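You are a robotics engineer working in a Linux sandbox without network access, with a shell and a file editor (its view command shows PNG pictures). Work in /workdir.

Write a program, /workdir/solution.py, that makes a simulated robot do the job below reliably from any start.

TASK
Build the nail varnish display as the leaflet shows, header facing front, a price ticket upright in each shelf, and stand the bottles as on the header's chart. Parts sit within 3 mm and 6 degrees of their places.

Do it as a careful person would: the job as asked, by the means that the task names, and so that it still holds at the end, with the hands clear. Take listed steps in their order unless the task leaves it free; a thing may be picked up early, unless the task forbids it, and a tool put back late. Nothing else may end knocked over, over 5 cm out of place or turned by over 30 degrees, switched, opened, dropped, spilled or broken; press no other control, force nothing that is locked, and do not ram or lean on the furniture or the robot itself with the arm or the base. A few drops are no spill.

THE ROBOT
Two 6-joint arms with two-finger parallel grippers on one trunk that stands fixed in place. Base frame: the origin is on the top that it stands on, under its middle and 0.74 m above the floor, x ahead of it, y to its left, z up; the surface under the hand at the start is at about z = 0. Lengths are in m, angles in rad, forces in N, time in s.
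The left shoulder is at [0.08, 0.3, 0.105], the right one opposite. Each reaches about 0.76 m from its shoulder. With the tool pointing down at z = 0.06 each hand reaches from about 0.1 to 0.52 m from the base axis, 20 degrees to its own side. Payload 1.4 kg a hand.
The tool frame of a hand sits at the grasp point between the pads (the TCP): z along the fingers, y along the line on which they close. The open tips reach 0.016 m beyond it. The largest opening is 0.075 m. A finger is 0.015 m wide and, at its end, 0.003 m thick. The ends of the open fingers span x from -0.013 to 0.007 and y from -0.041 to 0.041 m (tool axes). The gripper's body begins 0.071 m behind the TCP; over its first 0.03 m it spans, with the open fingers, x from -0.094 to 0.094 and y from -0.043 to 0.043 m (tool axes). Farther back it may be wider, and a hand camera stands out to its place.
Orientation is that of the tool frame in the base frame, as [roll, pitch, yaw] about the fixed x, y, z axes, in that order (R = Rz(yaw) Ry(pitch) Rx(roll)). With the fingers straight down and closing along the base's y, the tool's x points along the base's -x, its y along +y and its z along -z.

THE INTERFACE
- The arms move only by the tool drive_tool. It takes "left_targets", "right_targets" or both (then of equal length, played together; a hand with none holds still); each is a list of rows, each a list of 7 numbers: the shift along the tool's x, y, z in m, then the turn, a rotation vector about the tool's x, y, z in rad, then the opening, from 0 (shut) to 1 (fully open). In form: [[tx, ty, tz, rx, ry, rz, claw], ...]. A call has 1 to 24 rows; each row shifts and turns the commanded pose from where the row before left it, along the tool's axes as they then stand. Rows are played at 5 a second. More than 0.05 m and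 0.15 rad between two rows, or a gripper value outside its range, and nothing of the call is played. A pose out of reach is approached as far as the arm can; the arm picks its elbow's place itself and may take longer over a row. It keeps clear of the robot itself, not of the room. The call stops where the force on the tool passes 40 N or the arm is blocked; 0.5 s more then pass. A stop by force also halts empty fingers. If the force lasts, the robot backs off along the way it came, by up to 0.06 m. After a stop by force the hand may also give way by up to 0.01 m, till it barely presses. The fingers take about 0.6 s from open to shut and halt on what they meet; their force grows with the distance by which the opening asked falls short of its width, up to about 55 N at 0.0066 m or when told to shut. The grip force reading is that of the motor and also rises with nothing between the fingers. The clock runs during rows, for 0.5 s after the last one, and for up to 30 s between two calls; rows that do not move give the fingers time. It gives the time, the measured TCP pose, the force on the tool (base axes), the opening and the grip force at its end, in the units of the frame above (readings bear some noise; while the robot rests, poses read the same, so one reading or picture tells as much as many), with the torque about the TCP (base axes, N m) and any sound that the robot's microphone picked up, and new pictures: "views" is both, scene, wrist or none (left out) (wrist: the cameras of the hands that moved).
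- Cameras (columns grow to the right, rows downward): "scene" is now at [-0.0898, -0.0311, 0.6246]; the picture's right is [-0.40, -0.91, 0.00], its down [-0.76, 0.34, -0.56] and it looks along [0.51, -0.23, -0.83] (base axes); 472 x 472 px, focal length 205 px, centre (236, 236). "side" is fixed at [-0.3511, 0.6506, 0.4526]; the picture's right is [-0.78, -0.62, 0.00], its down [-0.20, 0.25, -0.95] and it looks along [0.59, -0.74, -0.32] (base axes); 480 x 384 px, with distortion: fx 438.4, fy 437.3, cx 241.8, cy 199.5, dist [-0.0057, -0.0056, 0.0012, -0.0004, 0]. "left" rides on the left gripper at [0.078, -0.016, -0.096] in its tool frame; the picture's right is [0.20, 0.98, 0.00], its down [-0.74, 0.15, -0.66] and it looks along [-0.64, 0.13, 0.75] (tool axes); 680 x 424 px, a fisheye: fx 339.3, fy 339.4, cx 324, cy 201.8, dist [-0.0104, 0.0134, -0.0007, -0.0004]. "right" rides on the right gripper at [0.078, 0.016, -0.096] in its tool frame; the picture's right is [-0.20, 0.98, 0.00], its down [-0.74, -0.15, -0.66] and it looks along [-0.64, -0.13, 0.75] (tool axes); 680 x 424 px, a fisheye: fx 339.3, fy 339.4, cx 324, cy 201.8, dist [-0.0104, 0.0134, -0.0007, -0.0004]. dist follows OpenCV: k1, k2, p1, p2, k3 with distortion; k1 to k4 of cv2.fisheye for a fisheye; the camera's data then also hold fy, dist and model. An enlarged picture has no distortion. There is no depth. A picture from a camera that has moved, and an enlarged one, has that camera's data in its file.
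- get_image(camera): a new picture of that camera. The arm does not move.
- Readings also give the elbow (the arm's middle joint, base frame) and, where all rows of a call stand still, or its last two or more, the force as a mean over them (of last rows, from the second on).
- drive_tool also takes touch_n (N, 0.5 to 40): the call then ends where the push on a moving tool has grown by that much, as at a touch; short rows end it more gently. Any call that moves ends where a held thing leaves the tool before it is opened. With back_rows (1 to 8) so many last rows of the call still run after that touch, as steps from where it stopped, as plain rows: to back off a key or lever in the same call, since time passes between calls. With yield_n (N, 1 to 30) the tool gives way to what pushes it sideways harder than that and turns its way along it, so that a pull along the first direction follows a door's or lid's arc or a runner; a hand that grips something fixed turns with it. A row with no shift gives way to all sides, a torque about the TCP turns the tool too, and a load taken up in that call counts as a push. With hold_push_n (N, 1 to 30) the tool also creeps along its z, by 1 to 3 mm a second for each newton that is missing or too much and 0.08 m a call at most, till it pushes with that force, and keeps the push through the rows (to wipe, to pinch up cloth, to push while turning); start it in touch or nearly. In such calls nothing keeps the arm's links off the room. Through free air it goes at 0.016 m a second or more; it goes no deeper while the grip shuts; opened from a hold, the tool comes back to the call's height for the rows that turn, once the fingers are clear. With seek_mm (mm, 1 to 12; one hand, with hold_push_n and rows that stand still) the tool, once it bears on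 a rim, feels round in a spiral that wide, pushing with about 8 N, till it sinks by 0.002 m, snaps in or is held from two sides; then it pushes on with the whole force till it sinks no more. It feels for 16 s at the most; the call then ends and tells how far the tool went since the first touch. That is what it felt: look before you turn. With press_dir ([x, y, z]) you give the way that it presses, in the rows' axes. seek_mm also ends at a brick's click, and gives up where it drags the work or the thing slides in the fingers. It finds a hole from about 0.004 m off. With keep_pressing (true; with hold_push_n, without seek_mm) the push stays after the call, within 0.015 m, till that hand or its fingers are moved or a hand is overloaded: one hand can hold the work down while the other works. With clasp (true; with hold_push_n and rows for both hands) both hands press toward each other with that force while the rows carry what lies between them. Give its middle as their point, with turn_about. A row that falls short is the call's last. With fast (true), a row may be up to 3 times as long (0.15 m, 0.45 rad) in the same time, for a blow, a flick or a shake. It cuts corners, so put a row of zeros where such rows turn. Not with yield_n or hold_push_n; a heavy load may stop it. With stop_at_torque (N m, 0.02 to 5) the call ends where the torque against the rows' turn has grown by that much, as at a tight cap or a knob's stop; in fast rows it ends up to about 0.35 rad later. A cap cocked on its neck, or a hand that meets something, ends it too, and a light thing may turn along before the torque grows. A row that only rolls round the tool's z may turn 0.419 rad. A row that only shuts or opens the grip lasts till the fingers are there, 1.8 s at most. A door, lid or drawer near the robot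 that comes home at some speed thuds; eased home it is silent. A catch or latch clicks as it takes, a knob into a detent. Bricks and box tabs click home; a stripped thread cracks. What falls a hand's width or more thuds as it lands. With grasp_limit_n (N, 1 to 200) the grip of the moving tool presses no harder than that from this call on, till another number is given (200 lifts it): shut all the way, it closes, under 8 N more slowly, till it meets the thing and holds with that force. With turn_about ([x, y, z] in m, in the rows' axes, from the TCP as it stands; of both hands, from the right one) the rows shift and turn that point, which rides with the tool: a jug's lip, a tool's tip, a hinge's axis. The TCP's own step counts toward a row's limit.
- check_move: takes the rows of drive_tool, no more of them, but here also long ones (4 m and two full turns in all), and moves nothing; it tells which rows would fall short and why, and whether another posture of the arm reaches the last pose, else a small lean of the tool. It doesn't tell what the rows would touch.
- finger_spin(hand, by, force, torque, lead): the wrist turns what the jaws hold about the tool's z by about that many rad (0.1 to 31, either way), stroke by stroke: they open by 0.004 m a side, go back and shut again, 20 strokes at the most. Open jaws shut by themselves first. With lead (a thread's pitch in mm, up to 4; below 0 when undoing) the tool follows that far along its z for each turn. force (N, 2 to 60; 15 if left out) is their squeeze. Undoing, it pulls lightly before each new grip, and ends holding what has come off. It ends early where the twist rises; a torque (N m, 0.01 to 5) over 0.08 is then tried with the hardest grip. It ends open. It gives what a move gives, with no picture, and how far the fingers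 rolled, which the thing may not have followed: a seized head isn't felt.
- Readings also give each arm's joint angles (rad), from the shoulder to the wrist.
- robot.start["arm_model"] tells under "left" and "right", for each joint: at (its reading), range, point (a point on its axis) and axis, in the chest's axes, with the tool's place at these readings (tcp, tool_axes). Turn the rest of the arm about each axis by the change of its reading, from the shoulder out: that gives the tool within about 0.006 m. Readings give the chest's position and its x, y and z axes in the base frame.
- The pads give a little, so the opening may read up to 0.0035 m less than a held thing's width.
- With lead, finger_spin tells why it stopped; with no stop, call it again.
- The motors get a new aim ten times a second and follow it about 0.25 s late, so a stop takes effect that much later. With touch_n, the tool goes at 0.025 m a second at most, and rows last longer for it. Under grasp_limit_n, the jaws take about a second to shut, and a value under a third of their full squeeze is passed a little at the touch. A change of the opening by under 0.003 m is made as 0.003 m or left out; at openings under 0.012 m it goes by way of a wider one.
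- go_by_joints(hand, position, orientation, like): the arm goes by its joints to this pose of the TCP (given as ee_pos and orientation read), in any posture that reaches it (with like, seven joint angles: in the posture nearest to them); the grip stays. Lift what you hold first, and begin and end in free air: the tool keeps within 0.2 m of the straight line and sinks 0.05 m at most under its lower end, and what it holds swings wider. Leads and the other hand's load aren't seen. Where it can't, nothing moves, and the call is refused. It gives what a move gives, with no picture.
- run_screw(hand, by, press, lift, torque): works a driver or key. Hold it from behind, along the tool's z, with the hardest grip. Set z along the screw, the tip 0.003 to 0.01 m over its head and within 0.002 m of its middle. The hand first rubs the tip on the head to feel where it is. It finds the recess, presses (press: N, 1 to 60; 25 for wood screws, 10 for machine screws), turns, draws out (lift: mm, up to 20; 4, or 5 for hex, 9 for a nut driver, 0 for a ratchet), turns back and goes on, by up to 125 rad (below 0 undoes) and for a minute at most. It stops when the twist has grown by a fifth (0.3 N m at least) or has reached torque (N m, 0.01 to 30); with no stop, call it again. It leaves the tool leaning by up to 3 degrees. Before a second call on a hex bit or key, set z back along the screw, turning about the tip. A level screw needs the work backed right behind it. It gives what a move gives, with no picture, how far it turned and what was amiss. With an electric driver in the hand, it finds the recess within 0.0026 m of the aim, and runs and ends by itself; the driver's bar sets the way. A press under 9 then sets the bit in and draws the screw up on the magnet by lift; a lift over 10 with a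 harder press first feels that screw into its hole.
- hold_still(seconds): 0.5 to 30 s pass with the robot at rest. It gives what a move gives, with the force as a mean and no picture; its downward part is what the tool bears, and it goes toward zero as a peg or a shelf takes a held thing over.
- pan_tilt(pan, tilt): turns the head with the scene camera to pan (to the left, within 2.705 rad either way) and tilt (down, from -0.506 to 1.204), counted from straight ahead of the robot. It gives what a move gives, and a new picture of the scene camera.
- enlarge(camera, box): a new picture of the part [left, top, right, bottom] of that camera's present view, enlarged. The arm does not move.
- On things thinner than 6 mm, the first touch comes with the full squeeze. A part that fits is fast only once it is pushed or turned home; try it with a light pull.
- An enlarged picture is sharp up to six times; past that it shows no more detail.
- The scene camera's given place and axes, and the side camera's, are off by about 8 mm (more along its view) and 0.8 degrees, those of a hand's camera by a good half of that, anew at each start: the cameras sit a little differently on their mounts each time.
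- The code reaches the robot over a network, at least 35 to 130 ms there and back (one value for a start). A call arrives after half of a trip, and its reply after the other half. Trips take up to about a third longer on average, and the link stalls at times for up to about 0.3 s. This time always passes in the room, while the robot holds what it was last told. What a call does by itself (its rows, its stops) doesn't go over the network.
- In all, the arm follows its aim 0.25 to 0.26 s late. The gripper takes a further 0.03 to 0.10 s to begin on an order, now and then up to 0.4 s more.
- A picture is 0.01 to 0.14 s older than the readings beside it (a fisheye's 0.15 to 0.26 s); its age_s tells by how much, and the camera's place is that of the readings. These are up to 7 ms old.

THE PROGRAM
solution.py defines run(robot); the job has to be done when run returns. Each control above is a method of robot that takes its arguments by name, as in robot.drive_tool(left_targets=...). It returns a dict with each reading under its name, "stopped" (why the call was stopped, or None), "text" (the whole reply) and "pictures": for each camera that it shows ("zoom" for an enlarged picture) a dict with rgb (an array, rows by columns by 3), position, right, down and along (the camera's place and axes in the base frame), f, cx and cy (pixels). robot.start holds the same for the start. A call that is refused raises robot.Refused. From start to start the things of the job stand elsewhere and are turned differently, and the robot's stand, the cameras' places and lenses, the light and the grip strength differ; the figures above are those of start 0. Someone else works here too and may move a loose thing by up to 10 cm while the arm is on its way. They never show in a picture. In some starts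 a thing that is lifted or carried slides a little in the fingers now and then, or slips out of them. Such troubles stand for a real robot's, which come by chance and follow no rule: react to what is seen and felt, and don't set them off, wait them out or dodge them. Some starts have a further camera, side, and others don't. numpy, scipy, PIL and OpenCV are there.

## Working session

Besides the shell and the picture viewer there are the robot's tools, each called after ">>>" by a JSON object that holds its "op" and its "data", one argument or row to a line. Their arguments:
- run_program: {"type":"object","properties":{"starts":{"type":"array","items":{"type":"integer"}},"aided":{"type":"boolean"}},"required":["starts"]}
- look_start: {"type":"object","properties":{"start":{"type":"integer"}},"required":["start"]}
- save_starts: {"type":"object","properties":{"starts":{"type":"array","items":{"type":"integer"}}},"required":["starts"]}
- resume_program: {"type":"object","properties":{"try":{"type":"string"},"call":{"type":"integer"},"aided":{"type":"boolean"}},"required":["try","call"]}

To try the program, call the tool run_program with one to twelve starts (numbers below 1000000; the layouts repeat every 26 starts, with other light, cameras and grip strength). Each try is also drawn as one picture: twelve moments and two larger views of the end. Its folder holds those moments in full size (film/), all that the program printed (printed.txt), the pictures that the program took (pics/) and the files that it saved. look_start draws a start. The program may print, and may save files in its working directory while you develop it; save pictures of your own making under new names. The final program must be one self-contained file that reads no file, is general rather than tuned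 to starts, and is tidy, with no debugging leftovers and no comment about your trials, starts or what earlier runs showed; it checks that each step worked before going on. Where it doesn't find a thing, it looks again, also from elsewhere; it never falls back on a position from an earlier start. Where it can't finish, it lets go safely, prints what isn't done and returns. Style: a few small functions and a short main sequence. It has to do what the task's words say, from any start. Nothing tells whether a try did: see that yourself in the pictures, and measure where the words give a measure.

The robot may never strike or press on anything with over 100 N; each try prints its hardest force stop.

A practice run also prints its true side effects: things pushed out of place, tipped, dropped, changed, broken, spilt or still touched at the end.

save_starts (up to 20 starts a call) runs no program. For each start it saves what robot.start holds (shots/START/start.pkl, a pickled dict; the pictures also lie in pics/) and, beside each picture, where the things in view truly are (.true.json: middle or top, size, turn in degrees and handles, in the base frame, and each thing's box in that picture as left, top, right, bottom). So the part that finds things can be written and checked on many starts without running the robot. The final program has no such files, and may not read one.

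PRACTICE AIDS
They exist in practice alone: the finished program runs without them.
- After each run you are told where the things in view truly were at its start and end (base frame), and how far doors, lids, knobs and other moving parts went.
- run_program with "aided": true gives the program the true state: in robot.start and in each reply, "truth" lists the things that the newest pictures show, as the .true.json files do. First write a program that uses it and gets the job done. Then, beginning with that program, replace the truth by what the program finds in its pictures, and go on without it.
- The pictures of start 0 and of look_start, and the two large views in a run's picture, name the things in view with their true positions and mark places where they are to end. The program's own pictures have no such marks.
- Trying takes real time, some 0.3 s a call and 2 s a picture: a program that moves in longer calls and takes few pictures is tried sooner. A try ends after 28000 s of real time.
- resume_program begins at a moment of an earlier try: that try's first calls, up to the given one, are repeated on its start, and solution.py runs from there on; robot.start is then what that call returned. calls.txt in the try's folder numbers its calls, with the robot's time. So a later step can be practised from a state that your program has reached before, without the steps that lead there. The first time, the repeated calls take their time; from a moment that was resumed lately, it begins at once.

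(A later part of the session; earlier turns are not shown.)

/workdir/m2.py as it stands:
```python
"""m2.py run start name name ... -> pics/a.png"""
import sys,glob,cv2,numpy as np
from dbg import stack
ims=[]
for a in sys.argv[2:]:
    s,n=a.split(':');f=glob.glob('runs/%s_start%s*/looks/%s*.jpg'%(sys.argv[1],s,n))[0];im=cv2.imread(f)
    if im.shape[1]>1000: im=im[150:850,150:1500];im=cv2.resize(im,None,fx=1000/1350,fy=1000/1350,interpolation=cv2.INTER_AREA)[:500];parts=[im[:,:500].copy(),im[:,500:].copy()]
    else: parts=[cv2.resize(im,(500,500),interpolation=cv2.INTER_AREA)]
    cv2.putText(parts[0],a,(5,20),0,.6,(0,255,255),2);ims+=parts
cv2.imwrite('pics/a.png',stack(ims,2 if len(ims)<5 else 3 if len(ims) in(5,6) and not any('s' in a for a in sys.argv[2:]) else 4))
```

```bash
cd /workdir; OMP_NUM_THREADS=1 python3 m2.py 042 219:093 219:094 220:102 220:103; cat t42.py | head -30; for s in 219 220; do grep "ti[012]:" runs/042_start$s/log.txt | cut -c1-120; done; grep -h -A1 "ti[012]:" runs/04[12]_*/log.txt | grep -B1 placed | grep -o "ti[012]:[0-9./]*" | sort -t: -k2 | tr '\n' ' '
```

```text
"""t42.py run start kind look... : fits vs prior and truth"""
from dbg import *
d=glob.glob('runs/%s_start%s*/looks/'%(sys.argv[1],sys.argv[2]))[0];ims=[]
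for n in sys.argv[4:]:
    L=pickle.load(open(d+n+'.pkl','rb'));rgb=cv2.imdecode(L['rgb'],1)
    v=View(rgb,L['pose'],np.array([[L['focal'],0,L['centre'][0]],[0,0,L['centre'][1]]]),L['balls']);im=cv2.resize(bgr(v),None,fx=3,fy=3,interpolation=cv2.INTER_CUBIC)
    for (k,p,q,seat,ld),b in zip(L['fits'],L['boxes']):
        if k==sys.argv[3] and q>0:
            pre=min([x[1] for x in L['pre']['things'] if x[0]==k],key=lambda x:distance(x,p))
            print(n,pp(p),'q%.2f'%q,'load' if ld else seat,'vs prior',fmt(offset(pre,p)),'| lean',fmt(offset(frame(p[:3,3],Z*yaw_of(p)),p))[12:])
            draw(v,k,pre,im,b,(255,0,0),3);draw(v,k,p,im,b,(0,255,0),3);c=(v.pixels(apply(p,SHAPES[k].balls[:,:3])).mean(0)*3).astype(int).clip(250,2040-250)
    ims.append(im[c[1]-250:c[1]+250,c[0]-250:c[0]+250])
cv2.imwrite('pics/a.png',stack(ims,3))
1090  875 c498 look 080 right ba:0.67/0.14 ti0:0.82/0.84 
1170  961 c553 look 087 right ba:0.79/0.10 ti1:0.72/0.66 
1251 1043 c604 look 094 right ba:0.63/0.23 ti2:0.52/0.70 
 893  770 c487 look 075 right ti0:0.76/0.68 
1176  960 c607 look 097 right ba:0.73/0.07 ti1:0.69/0.69 
1238 1022 c649 look 103 right ba:0.69/0.11 ti2:0.48/0.71 
ti0:0.41/0.67 ti2:0.48/0.71 ti2:0.52/0.66 ti2:0.52/0.70 ti0:0.52/0.87 ti2:0.56/0.69 ti0:0.57/0.66 ti0:0.57/0.67 ti1:0.61/0.67 ti0:0.62/0.67 ti1:0.66/0.66 ti0:0.67/0.67 ti2:0.67/0.68 ti2:0.68/0.66 ti1:0.68/0.67 ti1:0.69/0.67 ti2:0.69/0.68 ti2:0.69/0.68 ti1:0.69/0.69 ti1:0.70/0.67 ti1:0.72/0.66 ti2:0.72/0.67 ti2:0.73/0.64 ti0:0.73/0.89 ti1:0.74/0.65 ti1:0.75/0.63 ti1:0.75/0.67 ti1:0.76/0.65 ti0:0.76/0.68 ti0:0.77/0.66 ti0:0.77/0.87 ti2:0.78/0.65 ti0:0.82/0.84 
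```

View /workdir/pics/a.png

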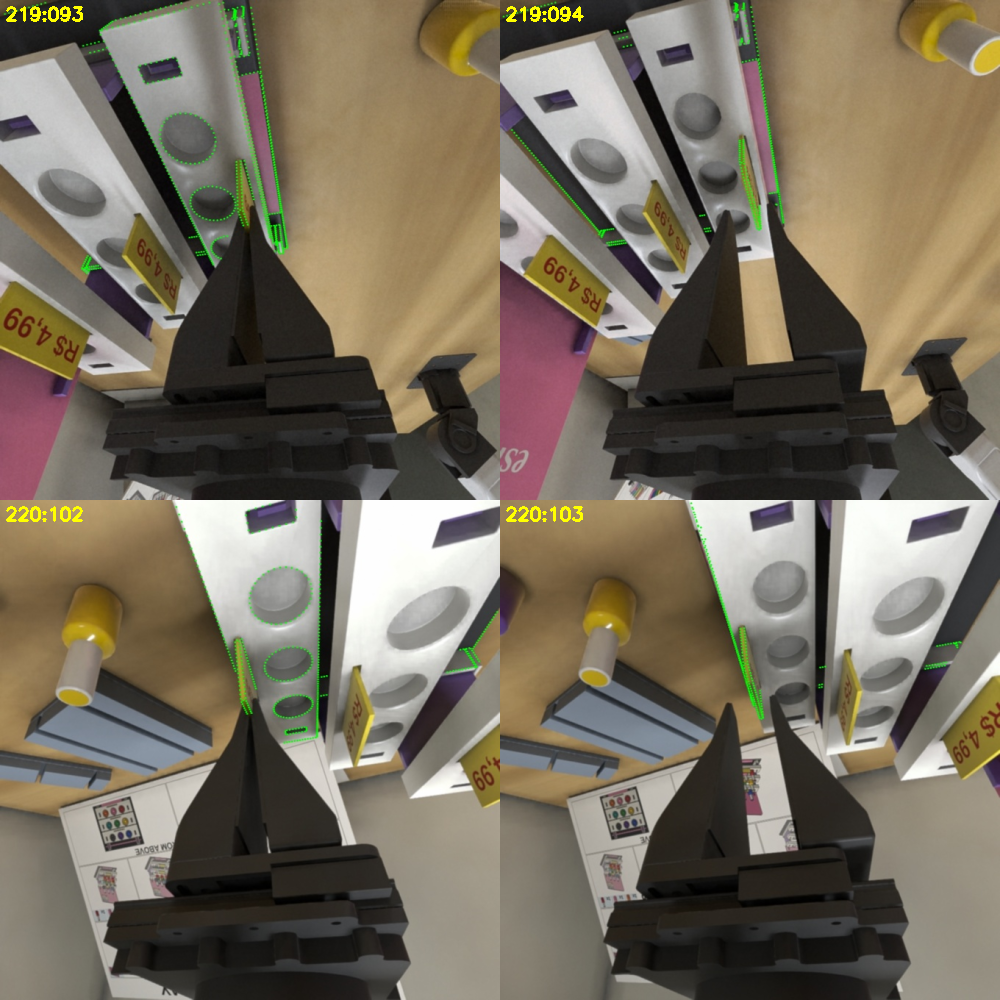

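```bash
cd /workdir && ls && wc -l src/*.py && cat src/7_skills.py
```

```text
__pycache__
ana1.py
ana2.py
ana3.py
ana4.py
bench.py
bench2.py
bench3.py
build.py
core.py
core_old.py
d1.txt
d2.txt
dbg.py
dev.py
dry.py
e1.py
ed.py
exp1.py
exp2.py
exp3.py
exp4.py
feas.py
feas2.py
fit1.py
fit2.py
fit3.py
joints.txt
lay.py
lib.py
m2.py
mkreal.py
mont.py
mos.py
o1.txt
o2.txt
off.py
off2.py
pics
plot.py
real
rect.py
resume.txt
runs
shots
solution.py
src
start0
sumr.py
surveys
sweepres.pkl
t1.py
t10.py
t11.py
t12.py
t13.py
t14.py
t15.py
t16.py
t17.py
t18.py
t19.py
t2.py
t20.py
t21.py
t22.py
t23.py
t24.py
t25.py
t26.py
t27.py
t28.py
t3.py
t30.py
t31.py
t32.py
t33.py
t34.py
t35.py
t36.py
t37.py
t38.py
t39.py
t4.py
t40.py
t41.py
t42.py
t43.py
t44.py
t45.py
t46.py
t47.py
t48.py
t49.py
t5.py
t50.py
t51.py
t6.py
t7.py
t8.py
t9.py
tints.pkl
trk.py
  160 src/1_geometry.py
  145 src/2_parts.py
  236 src/3_vision.py
  235 src/4_arm.py
  371 src/5_world.py
  365 src/6_planner.py
  197 src/7_skills.py
  162 src/8_job.py
 1871 total
# ---------------------------------------------------------------- handling

HOSTS = {'shelf': 'side', 'header': 'side', 'ticket': 'shelf', 'bottle': 'shelf'}
PRESSED = -3 * MM  # the level to which a part is pushed into its seat
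WIGGLE = np.array([np.sqrt(np.sin(t)) * np.array([5 * MM * np.cos(4 * t), 5 * MM * np.sin(4 * t), 0, 0, 0, DEG * np.sin(3 * t)])
                   for t in np.linspace(0, 3.14, 20)])


def grab(world, move):
    """Looks at the thing from just before the grasp, and closes the fingers on it; gives the tool's pose there."""
    arm, thing = move.arm, move.thing
    arm.grip(move.opening)
    travel(world, arm, approach(arm, thing.kind, move.start @ move.first_turn @ move.grasp))
    neighbours = [other for other in world.movable(thing) if distance(other.pose, thing.pose) < .1]
    thing.vagueness = np.inf
    thing.sure = world.look(arm, [thing] + neighbours)[1][thing].quality > GOOD_FIT
    goal, change = thing.pose @ move.first_turn @ move.grasp, offset(move.start, thing.pose)
    if not thing.sure or np.linalg.norm(change[:3]) > 10 * MM or np.linalg.norm(change[3:]) > 5 * DEG or arm.leeway(arm.solve(goal)) < 0:
        raise Trouble(f'the {thing.kind} is not where it was')
    arm.settle(arm.tool_at(approach(arm, thing.kind, backed(goal, -4 * MM))), 2.5 * MM)
    free_bias = arm.bias
    arm.settle(goal, 3.5 * MM)
    if distance(arm.tool, goal) < 5 * MM:
        arm.grip(0, 8 if thing.kind == 'ticket' and move.width > 10 * MM else 200)
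    if not arm.holds(move.width) or arm.gap > move.width + 3 * MM:
        arm.bias, thing.sure = free_bias, False
        release(arm, move)
        raise Trouble(f'the fingers missed the {thing.kind}')
    return goal


def pick(world, move):
    """Takes a thing and lifts it clear of its holder."""
    arm, thing, goal = move.arm, move.thing, grab(world, move)
    world.holders, thing.racked, thing.seat = np.vstack([world.holders, thing.holder]), False, None
    arm.load, arm.hold, arm.pinch = thing, inv(move.grasp), (move.width, move.opening)
    arm.glide(arm.line(4 * MM, arm.tool_at(lifted(arm, thing.kind, thing.pose, goal))))
    sight(world, move)


def drag(world, move):
    """The base is too heavy to hang from one rail, so that rail is only eased up, and the base is drawn over the table."""
    arm, base = move.arm, world.base
    grab(world, move)
    tools = slide(base.pose, move.target) @ move.grasp
    try:
        arm.glide(arm.line(6 * MM, *raised(tools, 20 * MM), raised(tools[-1], 5 * MM)), 0)
    finally:
        world.shift_display(arm.tool @ inv(move.grasp))
        arm.glide([arm.solve(base.pose @ move.grasp)] * 3, 0)
        release(arm, move)
    base.sure, world.site = False, None
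    world.look(arm, [])


def sight(world, move):
    """Looks at the load and at the parts that form its seat; gives where the load has to go."""
    arm, thing = move.arm, move.thing
    hosts = [host for host in world.of(HOSTS.get(thing.kind)) if host.seat is not None and move.seat is not None
             and (host.kind == 'side' or abs(SEATS['shelf'][host.seat][1, 3] - SEATS[thing.kind][move.seat][1, 3]) < 20 * MM)]
    fits = world.look(arm, hosts)[1]
    if fits[thing].quality < GOOD_FIT and not arm.holds(move.width):
        lose(world, arm)
    if move.seat is None:
        return move.target
    seat = world.seat(thing.kind, move.seat)
    if fits[world.base].quality < LOST_FIT and fits[world.base].seen > .2:
        world.base.sure = False
        raise Trouble('the display is not where it was')
    shifts = [offset(seat, host.pose @ inv(SEATS[host.kind][host.seat]) @ SEATS[thing.kind][move.seat])
              for host in hosts if fits[host].quality > GOOD_FIT and fits[host].seen > .15]
    return seat @ twist(np.mean(shifts or [np.zeros(6)], 0) * [1, 1, 1, 0, 0, 1])


def lose(world, arm):
    thing, arm.load = arm.load, None
    world.remove(thing)
    raise Trouble(f'the {thing.kind} has left the fingers')


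def slanted(way):
    """A ticket goes in with the corner on one side ahead; it drops level when it is let go."""
    return frame(X * way * 21.6 * MM, Y * way * 8 * DEG) @ frame(-X * way * 22.6 * MM)


def lower(world, move, way, swing):
    """Feels the load down into its seat; gives how high it stays. Where it is held up it is wiggled, or else aimed anew."""
    def tool(level, wiggle=0):
        return target @ frame(Z * level) @ twist(aside + wiggle) @ turn @ inv(arm.hold)

    def miss():
        return offset(target, arm.tool @ arm.hold @ inv(turn))

    arm, rim, turn, target = move.arm, GRASPS[move.thing.kind].rim, slanted(way) @ move.last_turn, sight(world, move)
    top, lifting, aside, misses = rim + 4 * MM, True, np.zeros(6), 0
    while top > PRESSED and misses < 5:
        goal = max(min(top, rim) - 8 * MM, PRESSED)
        arm.glide(arm.line(2 * MM, *map(tool, [top] * lifting + [goal] * 3), swing=swing * int(top > rim)))
        landing, enough = miss(), max(goal, -MM) + 3.2 * MM
        probe(arm, goal, miss(), aside, way)
        if landing[2] > enough:
            target = sight(world, move)
            probe(arm, goal, miss(), aside, way)
            if not way or landing[2] < rim - 4 * MM:
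                arm.glide(arm.solve(tool(landing[2], WIGGLE)) - 6 * MM * arm.give())
        top, lifting = goal, bool(min(landing[2], miss()[2]) > enough)
        if lifting:
            top, misses = max(landing[2], rim * (landing[2] > rim - 10 * MM)) + 5 * MM, misses + 1
            aside[:2] = np.clip(aside[:2] - landing[:2] / 2 + RANDOM.normal(0, .15 * MM * misses, 2), -3 * MM, 3 * MM)
    return miss()[2]


def astray(thing, target):
    """How far, at the most, the foot of a thing is from where it would be at the target."""
    balls = SHAPES[thing.kind].balls
    foot = balls[balls[:, 2] < balls[:, 2].min() + MM, :3]
    return np.linalg.norm(apply(thing.pose, foot) - apply(target, foot), axis=1).max()


def place(world, move):
    """Brings the load to its target and lets go once it is seen to be in."""
    arm, thing, grasps = move.arm, move.thing, GRASPS[move.thing.kind]

    def tool(level, way):
        return target @ frame(Z * level - Y * grasps.shy) @ slanted(way) @ move.last_turn @ inv(arm.hold)

    def ease(way):
        joints = arm.solve(np.array([tool(0, way), tool(grasps.hover, way)]))
        return min(arm.leeway(joints).min() / 5, clearance(world, arm, joints, arm.gap, world.boxes(thing)).min())

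    target, fitted = move.target, move.seat is not None or len(SHAPES[thing.kind].holder)
    way = max((-1, 1), key=ease) if thing.kind == 'ticket' else 0
    travel(world, arm, arm.solve(tool(grasps.hover, way)))
    swing = max((-1, 1), key=lambda side: clearance(world, arm, arm.aimed + side * SWING[0], arm.gap, world.boxes(thing), True))
    for _ in range(4):
        target = sight(world, move)
        if arm.leeway(arm.solve(tool(grasps.hover, way))) < -.5 * DEG:
            raise Trouble(f'the {thing.kind} has slid too far in the fingers')
        arm.settle(tool(grasps.hover, way), (1.5 if fitted else 3) * MM, swing)
        if lower(world, move, way, swing) < (4 if fitted else 8) * MM:
            target = sight(world, move)
            if astray(thing, target @ slanted(way) @ move.last_turn) < 5 * MM or not fitted:
                break
        arm.glide(arm.line(3 * MM, raised(arm.tool, 8 * MM), tool(grasps.hover, way)))
    else:
        raise Trouble(f'the {thing.kind} does not go in')
    arm.glide([arm.joints] * 2, 0)
    release(arm, move)
    thing.seat, thing.vagueness, thing.pose = move.seat, np.inf, thing.pose if move.seat is None else target
    fit = world.look(arm, [thing])[1][thing]
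    thing.sure = fit.quality > LOST_FIT or fit.seen < .15


def release(arm, move):
    arm.load = None
    arm.grip(move.opening)
    arm.glide(arm.line(5 * MM, arm.tool_at(approach(arm, move.thing.kind, arm.tool))))


def let_go(arm):
    """Lowers a load that cannot be placed until it rests on something, and opens the fingers."""
    if arm.load:
        with suppress(Trouble):
            arm.play(arm.line(8 * MM, raised(arm.tool, -arm.load.pose[2, 3] - 20 * MM)), touch_n=12)
        arm.load = None
        arm.grip(arm.pinch[1])


def next_try(world, move, home, tries):
    """For the load as it now lies in the fingers: a move to its target, or else back home, or else to a free spot."""
    for target, seat in [(move.target, move.seat)] * (tries < 2) + [(home, None)] * (tries < 4):
        retry = best_move(world, [move.thing], target if seat is None else world.seat(move.thing.kind, seat))
        retry.seat = seat
        if retry.cost < CLEARING:
            return retry
    return relay(world, move.thing) if move.thing in world.movable() else retry


def carry(world, move):
    """Makes a move, and sees to it that the hand ends empty."""
    arm, home = move.arm, move.thing.levelled
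    for tries in range(7):
        try:
            if arm.load is None:
                pick(world, move)
            if tries or arm.leeway(arm.solve(raised(move.target, GRASPS[move.thing.kind].hover) @ move.last_turn @ inv(arm.hold))) < DEG:
                move = next_try(world, move, home, tries)
            return place(world, move)
        except Trouble:
            if arm.load is None:
                raise
            move.seat, seat = None, move.seat
            sight(world, move)
            move.seat = seat
    raise Trouble(f'the {move.thing.kind} cannot be put down')
```

```bash
cd /workdir && cat src/8_job.py && cat dev.py
```

```text
# ---------------------------------------------------------------- the job

def fold(arm):
    """Lifts an arm from where it starts and folds it away."""
    start = arm.aimed
    lifted = start + np.array([0, -15, 10, 5, 0, 0]) * DEG
    corners = [start, lifted, np.r_[start[0], PARKED[1:]], PARKED]
    arm.glide(np.vstack([between(a, b, 22 * MM)[1:] for a, b in zip(corners, corners[1:])]), 0)


def calibrate(world, arm):
    """Has an arm look at the base from many sides. An arm that gets too few good views is not used."""
    visited, target, good = [PARKED], apply(world.base.pose, grid((-.06, .06), (-.06, .06), [.03])), 0
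    for reach in (.33, .33, .3, .25, .25, .3, .22, .22, .36, .4, .44, .48, .5):
        joints, scores = viewpoints(world, arm, target, reach)
        if len(joints) and good < 8:
            visited.append(joints[np.argmax(scores + .5 * np.linalg.norm(joints[:, None] - visited, axis=-1).min(1))])
            with suppress(Trouble):
                travel(world, arm, visited[-1])
                good += world.look(arm)[1][world.base].quality > GOOD_FIT
            arm.calibrated = good > 3


def inspect(world, points, subject=None):
    """Looks at the points from the best place that a hand can get to, if there is any."""
    views = [(score - .6 * reach, arm, joints) for arm in world.ready_arms for reach in (.22, .3, .42)
             for joints, score in zip(*viewpoints(world, arm, points, reach, subject))]
    for _, arm, joints in sorted(views, key=lambda view: -view[0])[:45:15]:
        with suppress(Trouble):
            travel(world, arm, joints)
            return world.look(arm)[0]


def search(world, unsearched):
    """Looks at the likeliest of the places that the scene camera left open; gives those that remain."""
    fellows = boxes_of_all(thing for thing in world.things if thing.kind in world.missing() and thing.seat is None)
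    promise = 1 / (.03 + box_distance(unsearched, fellows if len(fellows) else world.boxes()))
    near = np.linalg.norm(unsearched[:, None] - unsearched, axis=-1) < .07
    patch = near[np.argmax(np.sqrt(near.sum(1)) * promise)]
    view = inspect(world, unsearched[patch] + Z * .01)
    seen = patch & view.sees(unsearched + Z * .01, world.boxes()) if view else patch
    return unsearched[~(seen if seen.sum() > 3 else patch)]


def confirm(world, thing):
    """Looks at a doubtful find, or at the header's chart. What three looks do not confirm is forgotten."""
    if thing.sure and thing.kind == 'header':
        inspect(world, apply(thing.pose, CHART - Y * 2 * MM))
    else:
        inspect(world, apply(thing.pose, SHAPES[thing.kind].balls[:, :3]), thing)
    thing.inspections = 0 if thing.sure else thing.inspections + 1
    if thing.inspections > 2 and thing is not world.base:
        world.remove(thing)


def take_stock(world):
    """Looks round until every part is known, and has been seen from two sides."""
    unsearched = []
    for _ in range(25):
        if world.doubtful():
            confirm(world, world.doubtful()[0])
        elif world.missing():
            unsearched = search(world, unsearched if len(unsearched) else world.room.hiding_places(world.boxes()))
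    world.align_scene()
    world.map_room()


def park(world):
    for arm in world.arms:
        if abs(arm.aimed - PARKED).max() > 3 * DEG:
            travel(world, arm, PARKED)


def refresh(world):
    """Looks the table over anew if anything has gone from where it was."""
    if world.missing() or not all(thing.sure for thing in world.things if thing.seat is None):
        park(world)
        world.survey()
        world.base.sure = True
    if world.missing() or world.doubtful():
        take_stock(world)
    if world.missing() or world.doubtful():
        raise Trouble('not found: ' + ', '.join(world.missing() + [thing.kind for thing in world.doubtful()]))


def persist(world, step, *details):
    """Repeats a step until it tells that there is nothing left to do, and bears a few setbacks."""
    world.setbacks = 0
    for _ in range(16):
        try:
            refresh(world)
            if step(world, *details):
                return
        except Trouble:
            world.setbacks += 1
            if world.setbacks > 6 or any(arm.load for arm in world.arms):
                raise
    raise Trouble('no headway')


def set_up_base(world):
    """Draws the base to where the arms can build on it, and makes room round it."""
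    if world.site is None:
        world.site = choose_site(world)
    if distance(world.base.pose, world.site) > 5 * MM or abs(offset(world.base.pose, world.site)[5]) > 3 * DEG:
        move = next_move(world, [world.base], world.site)
        return (drag if move.thing is world.base else carry)(world, move)
    for thing in hemmed_in(world):
        return carry(world, unblocked(world, relay(world, thing)))
    return True


def fill_seat(world, kind, number):
    thing = world.seated(kind, number)
    if thing and astray(thing, world.seat(kind, number)) < 6 * MM:
        return True
    if thing:
        thing.seat = None
    world.site = world.base.pose
    things = [thing] if thing else [world.bottle_seats()[number]] if kind == 'bottle' else world.loose(kind)
    carry(world, next_move(world, things, world.seat(kind, number), number))


def get_ready(world):
    """Folds the arms away, surveys the table, calibrates the arms on the base, and finds the other parts."""
    for arm in world.arms:
        fold(arm)
    world.survey()
    for pan in (-.2, -.6, .2):
        if not world.of('base'):
            world.robot.pan_tilt(pan=pan, tilt=1.)
            world.survey()
    if not world.of('base'):
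        raise Trouble('not found: base')
    for arm in world.arms[::-1]:
        calibrate(world, arm)
        world.map_room()
    take_stock(world)


def withdraw(world):
    """Empties the hands and folds the arms away, as far as that can be done safely."""
    for arm in world.arms:
        with suppress(Trouble):
            let_go(arm)
    with suppress(Trouble):
        if world.room:
            park(world)


def run(robot):
    world = World(robot)
    try:
        get_ready(world)
        persist(world, set_up_base)
        for kind, number in STEPS:
            persist(world, fill_seat, kind, number)
    except (Trouble, robot.Refused) as trouble:
        print('Stopped:', trouble)
    withdraw(world)
    if world.empty_seats():
        print('Not done:', ', '.join(f'{kind} {number + 1}' for kind, number in world.empty_seats()))
"""dev hooks: log.txt, overlays in looks/, checkpoints"""
from dbg import *
import re
SEEN=set();T0=time.time();S=dict(calls=0,t=0,n=0,truth=None)
def log(*a): print('%4.0f %4.0f c%d'%(time.time()-T0,S['t'],S['calls']),*a,file=open('log.txt','a'))
class Rob:
    def __init__(s,r): s.r=r;s.start=r.start;s.Refused=r.Refused
    def __getattr__(s,n):
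        def f(**k):
            S['calls']+=1;d=getattr(s.r,n)(**k);S['t']=d.get('time_s',S['t'])
            if d.get('truth'): S['truth']=d['truth']
            if d.get('stopped'): log('STOPPED',d['stopped'])
            for l in d['text'].splitlines():
                key=re.sub(r'[-0-9.]+','',l)[:25]
                if 'sound' in l.lower() or 'heard' in l.lower() or 'short' in l.lower() or key not in SEEN and S['n']>2 and not l.startswith(('left','right','time','chest','head')): log('TEXT',l[:200])
                SEEN.add(key)
            S['last']=d
            if S['t']>S.setdefault('t0',S['t'])+3300: raise RuntimeError('dev time cap')
            return d
        return f
def overlay(w,view,fits,name):
    im=bgr(view)
    for t,f in fits.items():
        if f.seen>0:
            draw(view,t.kind,f.pose,im,w.boxes(t),(0,255,0) if f.quality>GOOD_FIT else (0,0,255))
    os.makedirs('looks',exist_ok=True);cv2.imwrite('looks/'+name+'.jpg',im)
_look=World.look
def look(w,arm,*a,**k):
    before=list(w.things);pre=dict(things=[(t.kind,t.pose,t.seat) for t in w.things],hold=arm.hold,tool=arm.tool)
    view,fits=_look(w,arm,*a,**k);S['n']+=1;name='%03d'%S['n']
    overlay(w,view,fits,name)
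    pickle.dump(dict(rgb=cv2.imencode('.png',S['last']['pictures']['zoom']['rgb'])[1],pose=view.pose,focal=view.focal,centre=view.centre,balls=view.balls,pre=pre,fits=[(t.kind,f.pose,f.quality,t.seat,t is arm.load) for t,f in fits.items()],boxes=[w.boxes(t) for t in fits],truth=S['truth'],tool=arm.tool),open('looks/'+name+'.pkl','wb'))
    log('look',name,arm.name,' '.join('%s%s:%.2f/%.2f'%(t.kind[:2],'*' if t is arm.load else '' if t.seat is None else t.seat,f.quality,f.seen) for t,f in fits.items() if f.seen>.05 and (len(fits)<6 or f.quality<GOOD_FIT and f.seen>.3 or t.kind=='base')),'LOST '+' '.join(t.kind for t in before if t not in w.things) if len(w.things)<len(before) else '')
    return view,fits
World.look=look
_survey=World.survey
def survey(w):
    _survey(w);v=w.room.view;im=bgr(v)
    for t in w.things: draw(v,t.kind,t.pose,im,w.boxes(t))
    S['n']+=1;os.makedirs('looks',exist_ok=True);cv2.imwrite('looks/%03ds.jpg'%S['n'],im);log('survey missing',w.missing())
World.survey=survey
def compare(w,truth):
    out=[]
    for t in truth:
        k=kind_of(t['name']);P=true_pose(t);c=w.of(k)
        if c:
            b=min(c,key=lambda x:distance(x.pose,P));d=(b.pose[:3,3]-P[:3,3])/MM;out.append('%s(%.0f,%.0f)'%(k[:2],d[0],d[1]))
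    log('err',' '.join(out))
core.print=lambda *a: log('PRINT',*a)
def hook(name,after=None,before=None,owner=core):
    f=getattr(owner,name)
    def g(*a,**k):
        t=time.time()
        if before: before(*a,**k)
        try: r=f(*a,**k)
        except Trouble as e:
            if not getattr(e,'said',0): e.said=1;log('TROUBLE in',name,e)
            raise
        if time.time()-t>15 and name in('route','next_move','choose_site'): log(name,'took %.0f'%(time.time()-t))
        if after: after(r,*a,**k)
        return r
    setattr(owner,name,g)
    if owner is core: globals()[name]=g
for n in ('route','grab','pick','drag','sight','refresh','carry'): hook(n)
def say_move(m,w,*a): log('MOVE',m.thing.kind,m.seat,m.arm.name,'%.1f'%m.cost,pp(m.start),'->',pp(m.target),'pad(%.0f %.0f %.0f) w%.0f tilt %.0f'%(*(m.grasp@[0,0,.008,1])[:3]/MM,m.width/MM,np.arccos(-m.grasp[2,2])/DEG*np.sign(m.grasp[2,0]*-1)))
hook('next_move');hook('unblocked',say_move)
hook('lower',lambda r,*d: log('  lower %.1f'%(r/MM),'calls',S['calls']-S['c0']),lambda *a: S.update(c0=S['calls']))
hook('place',lambda r,w,m: log('  placed',fmt(offset((w.seat(m.thing.kind,m.seat) if m.seat is not None else m.target@m.last_turn),m.thing.pose))),lambda w,m: log('  gap %.1f hold'%(m.arm.gap/MM),fmt(offset(np.eye(4),m.grasp@m.arm.hold))))
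hook('choose_site',lambda r,w: log('SITE',pp(r)))
hook('take_stock',lambda r,w: (compare(w,S['truth0']),log('scene error',fmt(offset(np.eye(4),w.scene_error)))))
hook('settle',lambda r,a,goal,*x: log('  settle',S['calls']-S['c1'],fmt(offset(goal,a.tool)),'bias',fmt(a.bias)) if distance(goal,a.tool)>3.5*MM else 0,lambda *a: S.update(c1=S['calls']),Arm)
class Enough(BaseException): pass
def checkpoint(w,count=1):
    save_world(w,'w%d.pkl'%S['calls']);log('CHECKPOINT');S['steps']=S.get('steps',999)-count
    if S['steps']<0: raise Enough
_play=Arm.play
def play(a,path,**k):
    try: _play(a,path,**k)
    finally:
        f=lambda x: ' '.join('%.2f'%v for v in x)
        print(S['calls'],a.name,len(path),'|',f(path[-1]/DEG),'|',f((a.joints-path[-1])/DEG),'|',f(a.bias/np.repeat([MM,DEG],3)),'|',f(a.force),'| %.1f %d'%(a.gap/MM,a.load is not None),file=open('joints.txt','a'))
Arm.play=play
hook('persist',None,lambda w,step,*d: checkpoint(w,step is core.fill_seat) if step is not core.fill_seat or not w.seated(*d) else 0)
def begin(robot):
    r=Rob(robot);S['truth0']=robot.start.get('truth',[])
    if 'arm_model' in robot.start and robot.start['time_s']<.1: return World(r),True
    for l in open('/workdir/resume.txt').read().splitlines():
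        name,steps=l.split();w=pickle.load(open('/workdir/'+name,'rb'))
        if all(np.linalg.norm(a.reading[:3,3]-robot.start[a.name+'_ee_pos'])<.02 for a in w.arms): break
    else: raise RuntimeError('no checkpoint matches')
    S['steps']=int(steps);S['calls']=int(name.split('/w')[-1][:-4]);log('RESUME',name);w=load_world('/workdir/'+name,r)
    for a in w.arms: a.read(robot.start)
    return w,False
def dev_run(robot):
    import traceback
    w,fresh=begin(robot);S['w']=w
    if not fresh: core.get_ready=lambda w: setattr(w,'site',w.base.pose if any(t.seat is not None for t in w.things) else None)
    try: exec(compile(SRC,'run','exec'),vars(core),dict(world=w,robot=w.robot))
    except Exception: log('CRASH',traceback.format_exc()[-1500:])
    except Enough: return
    S['steps']=999;checkpoint(w)
import inspect as _i,textwrap
SRC=textwrap.dedent(''.join(l for l in _i.getsourcelines(core.run)[0][1:] if 'World(' not in l))
def probe(arm,goal,landing,aside,way):
    log('   peck goal %.0f'%(goal/MM),fmt(landing),'aside',np.round(aside[:2]/MM,1),'way',way)
core.probe=probe
```

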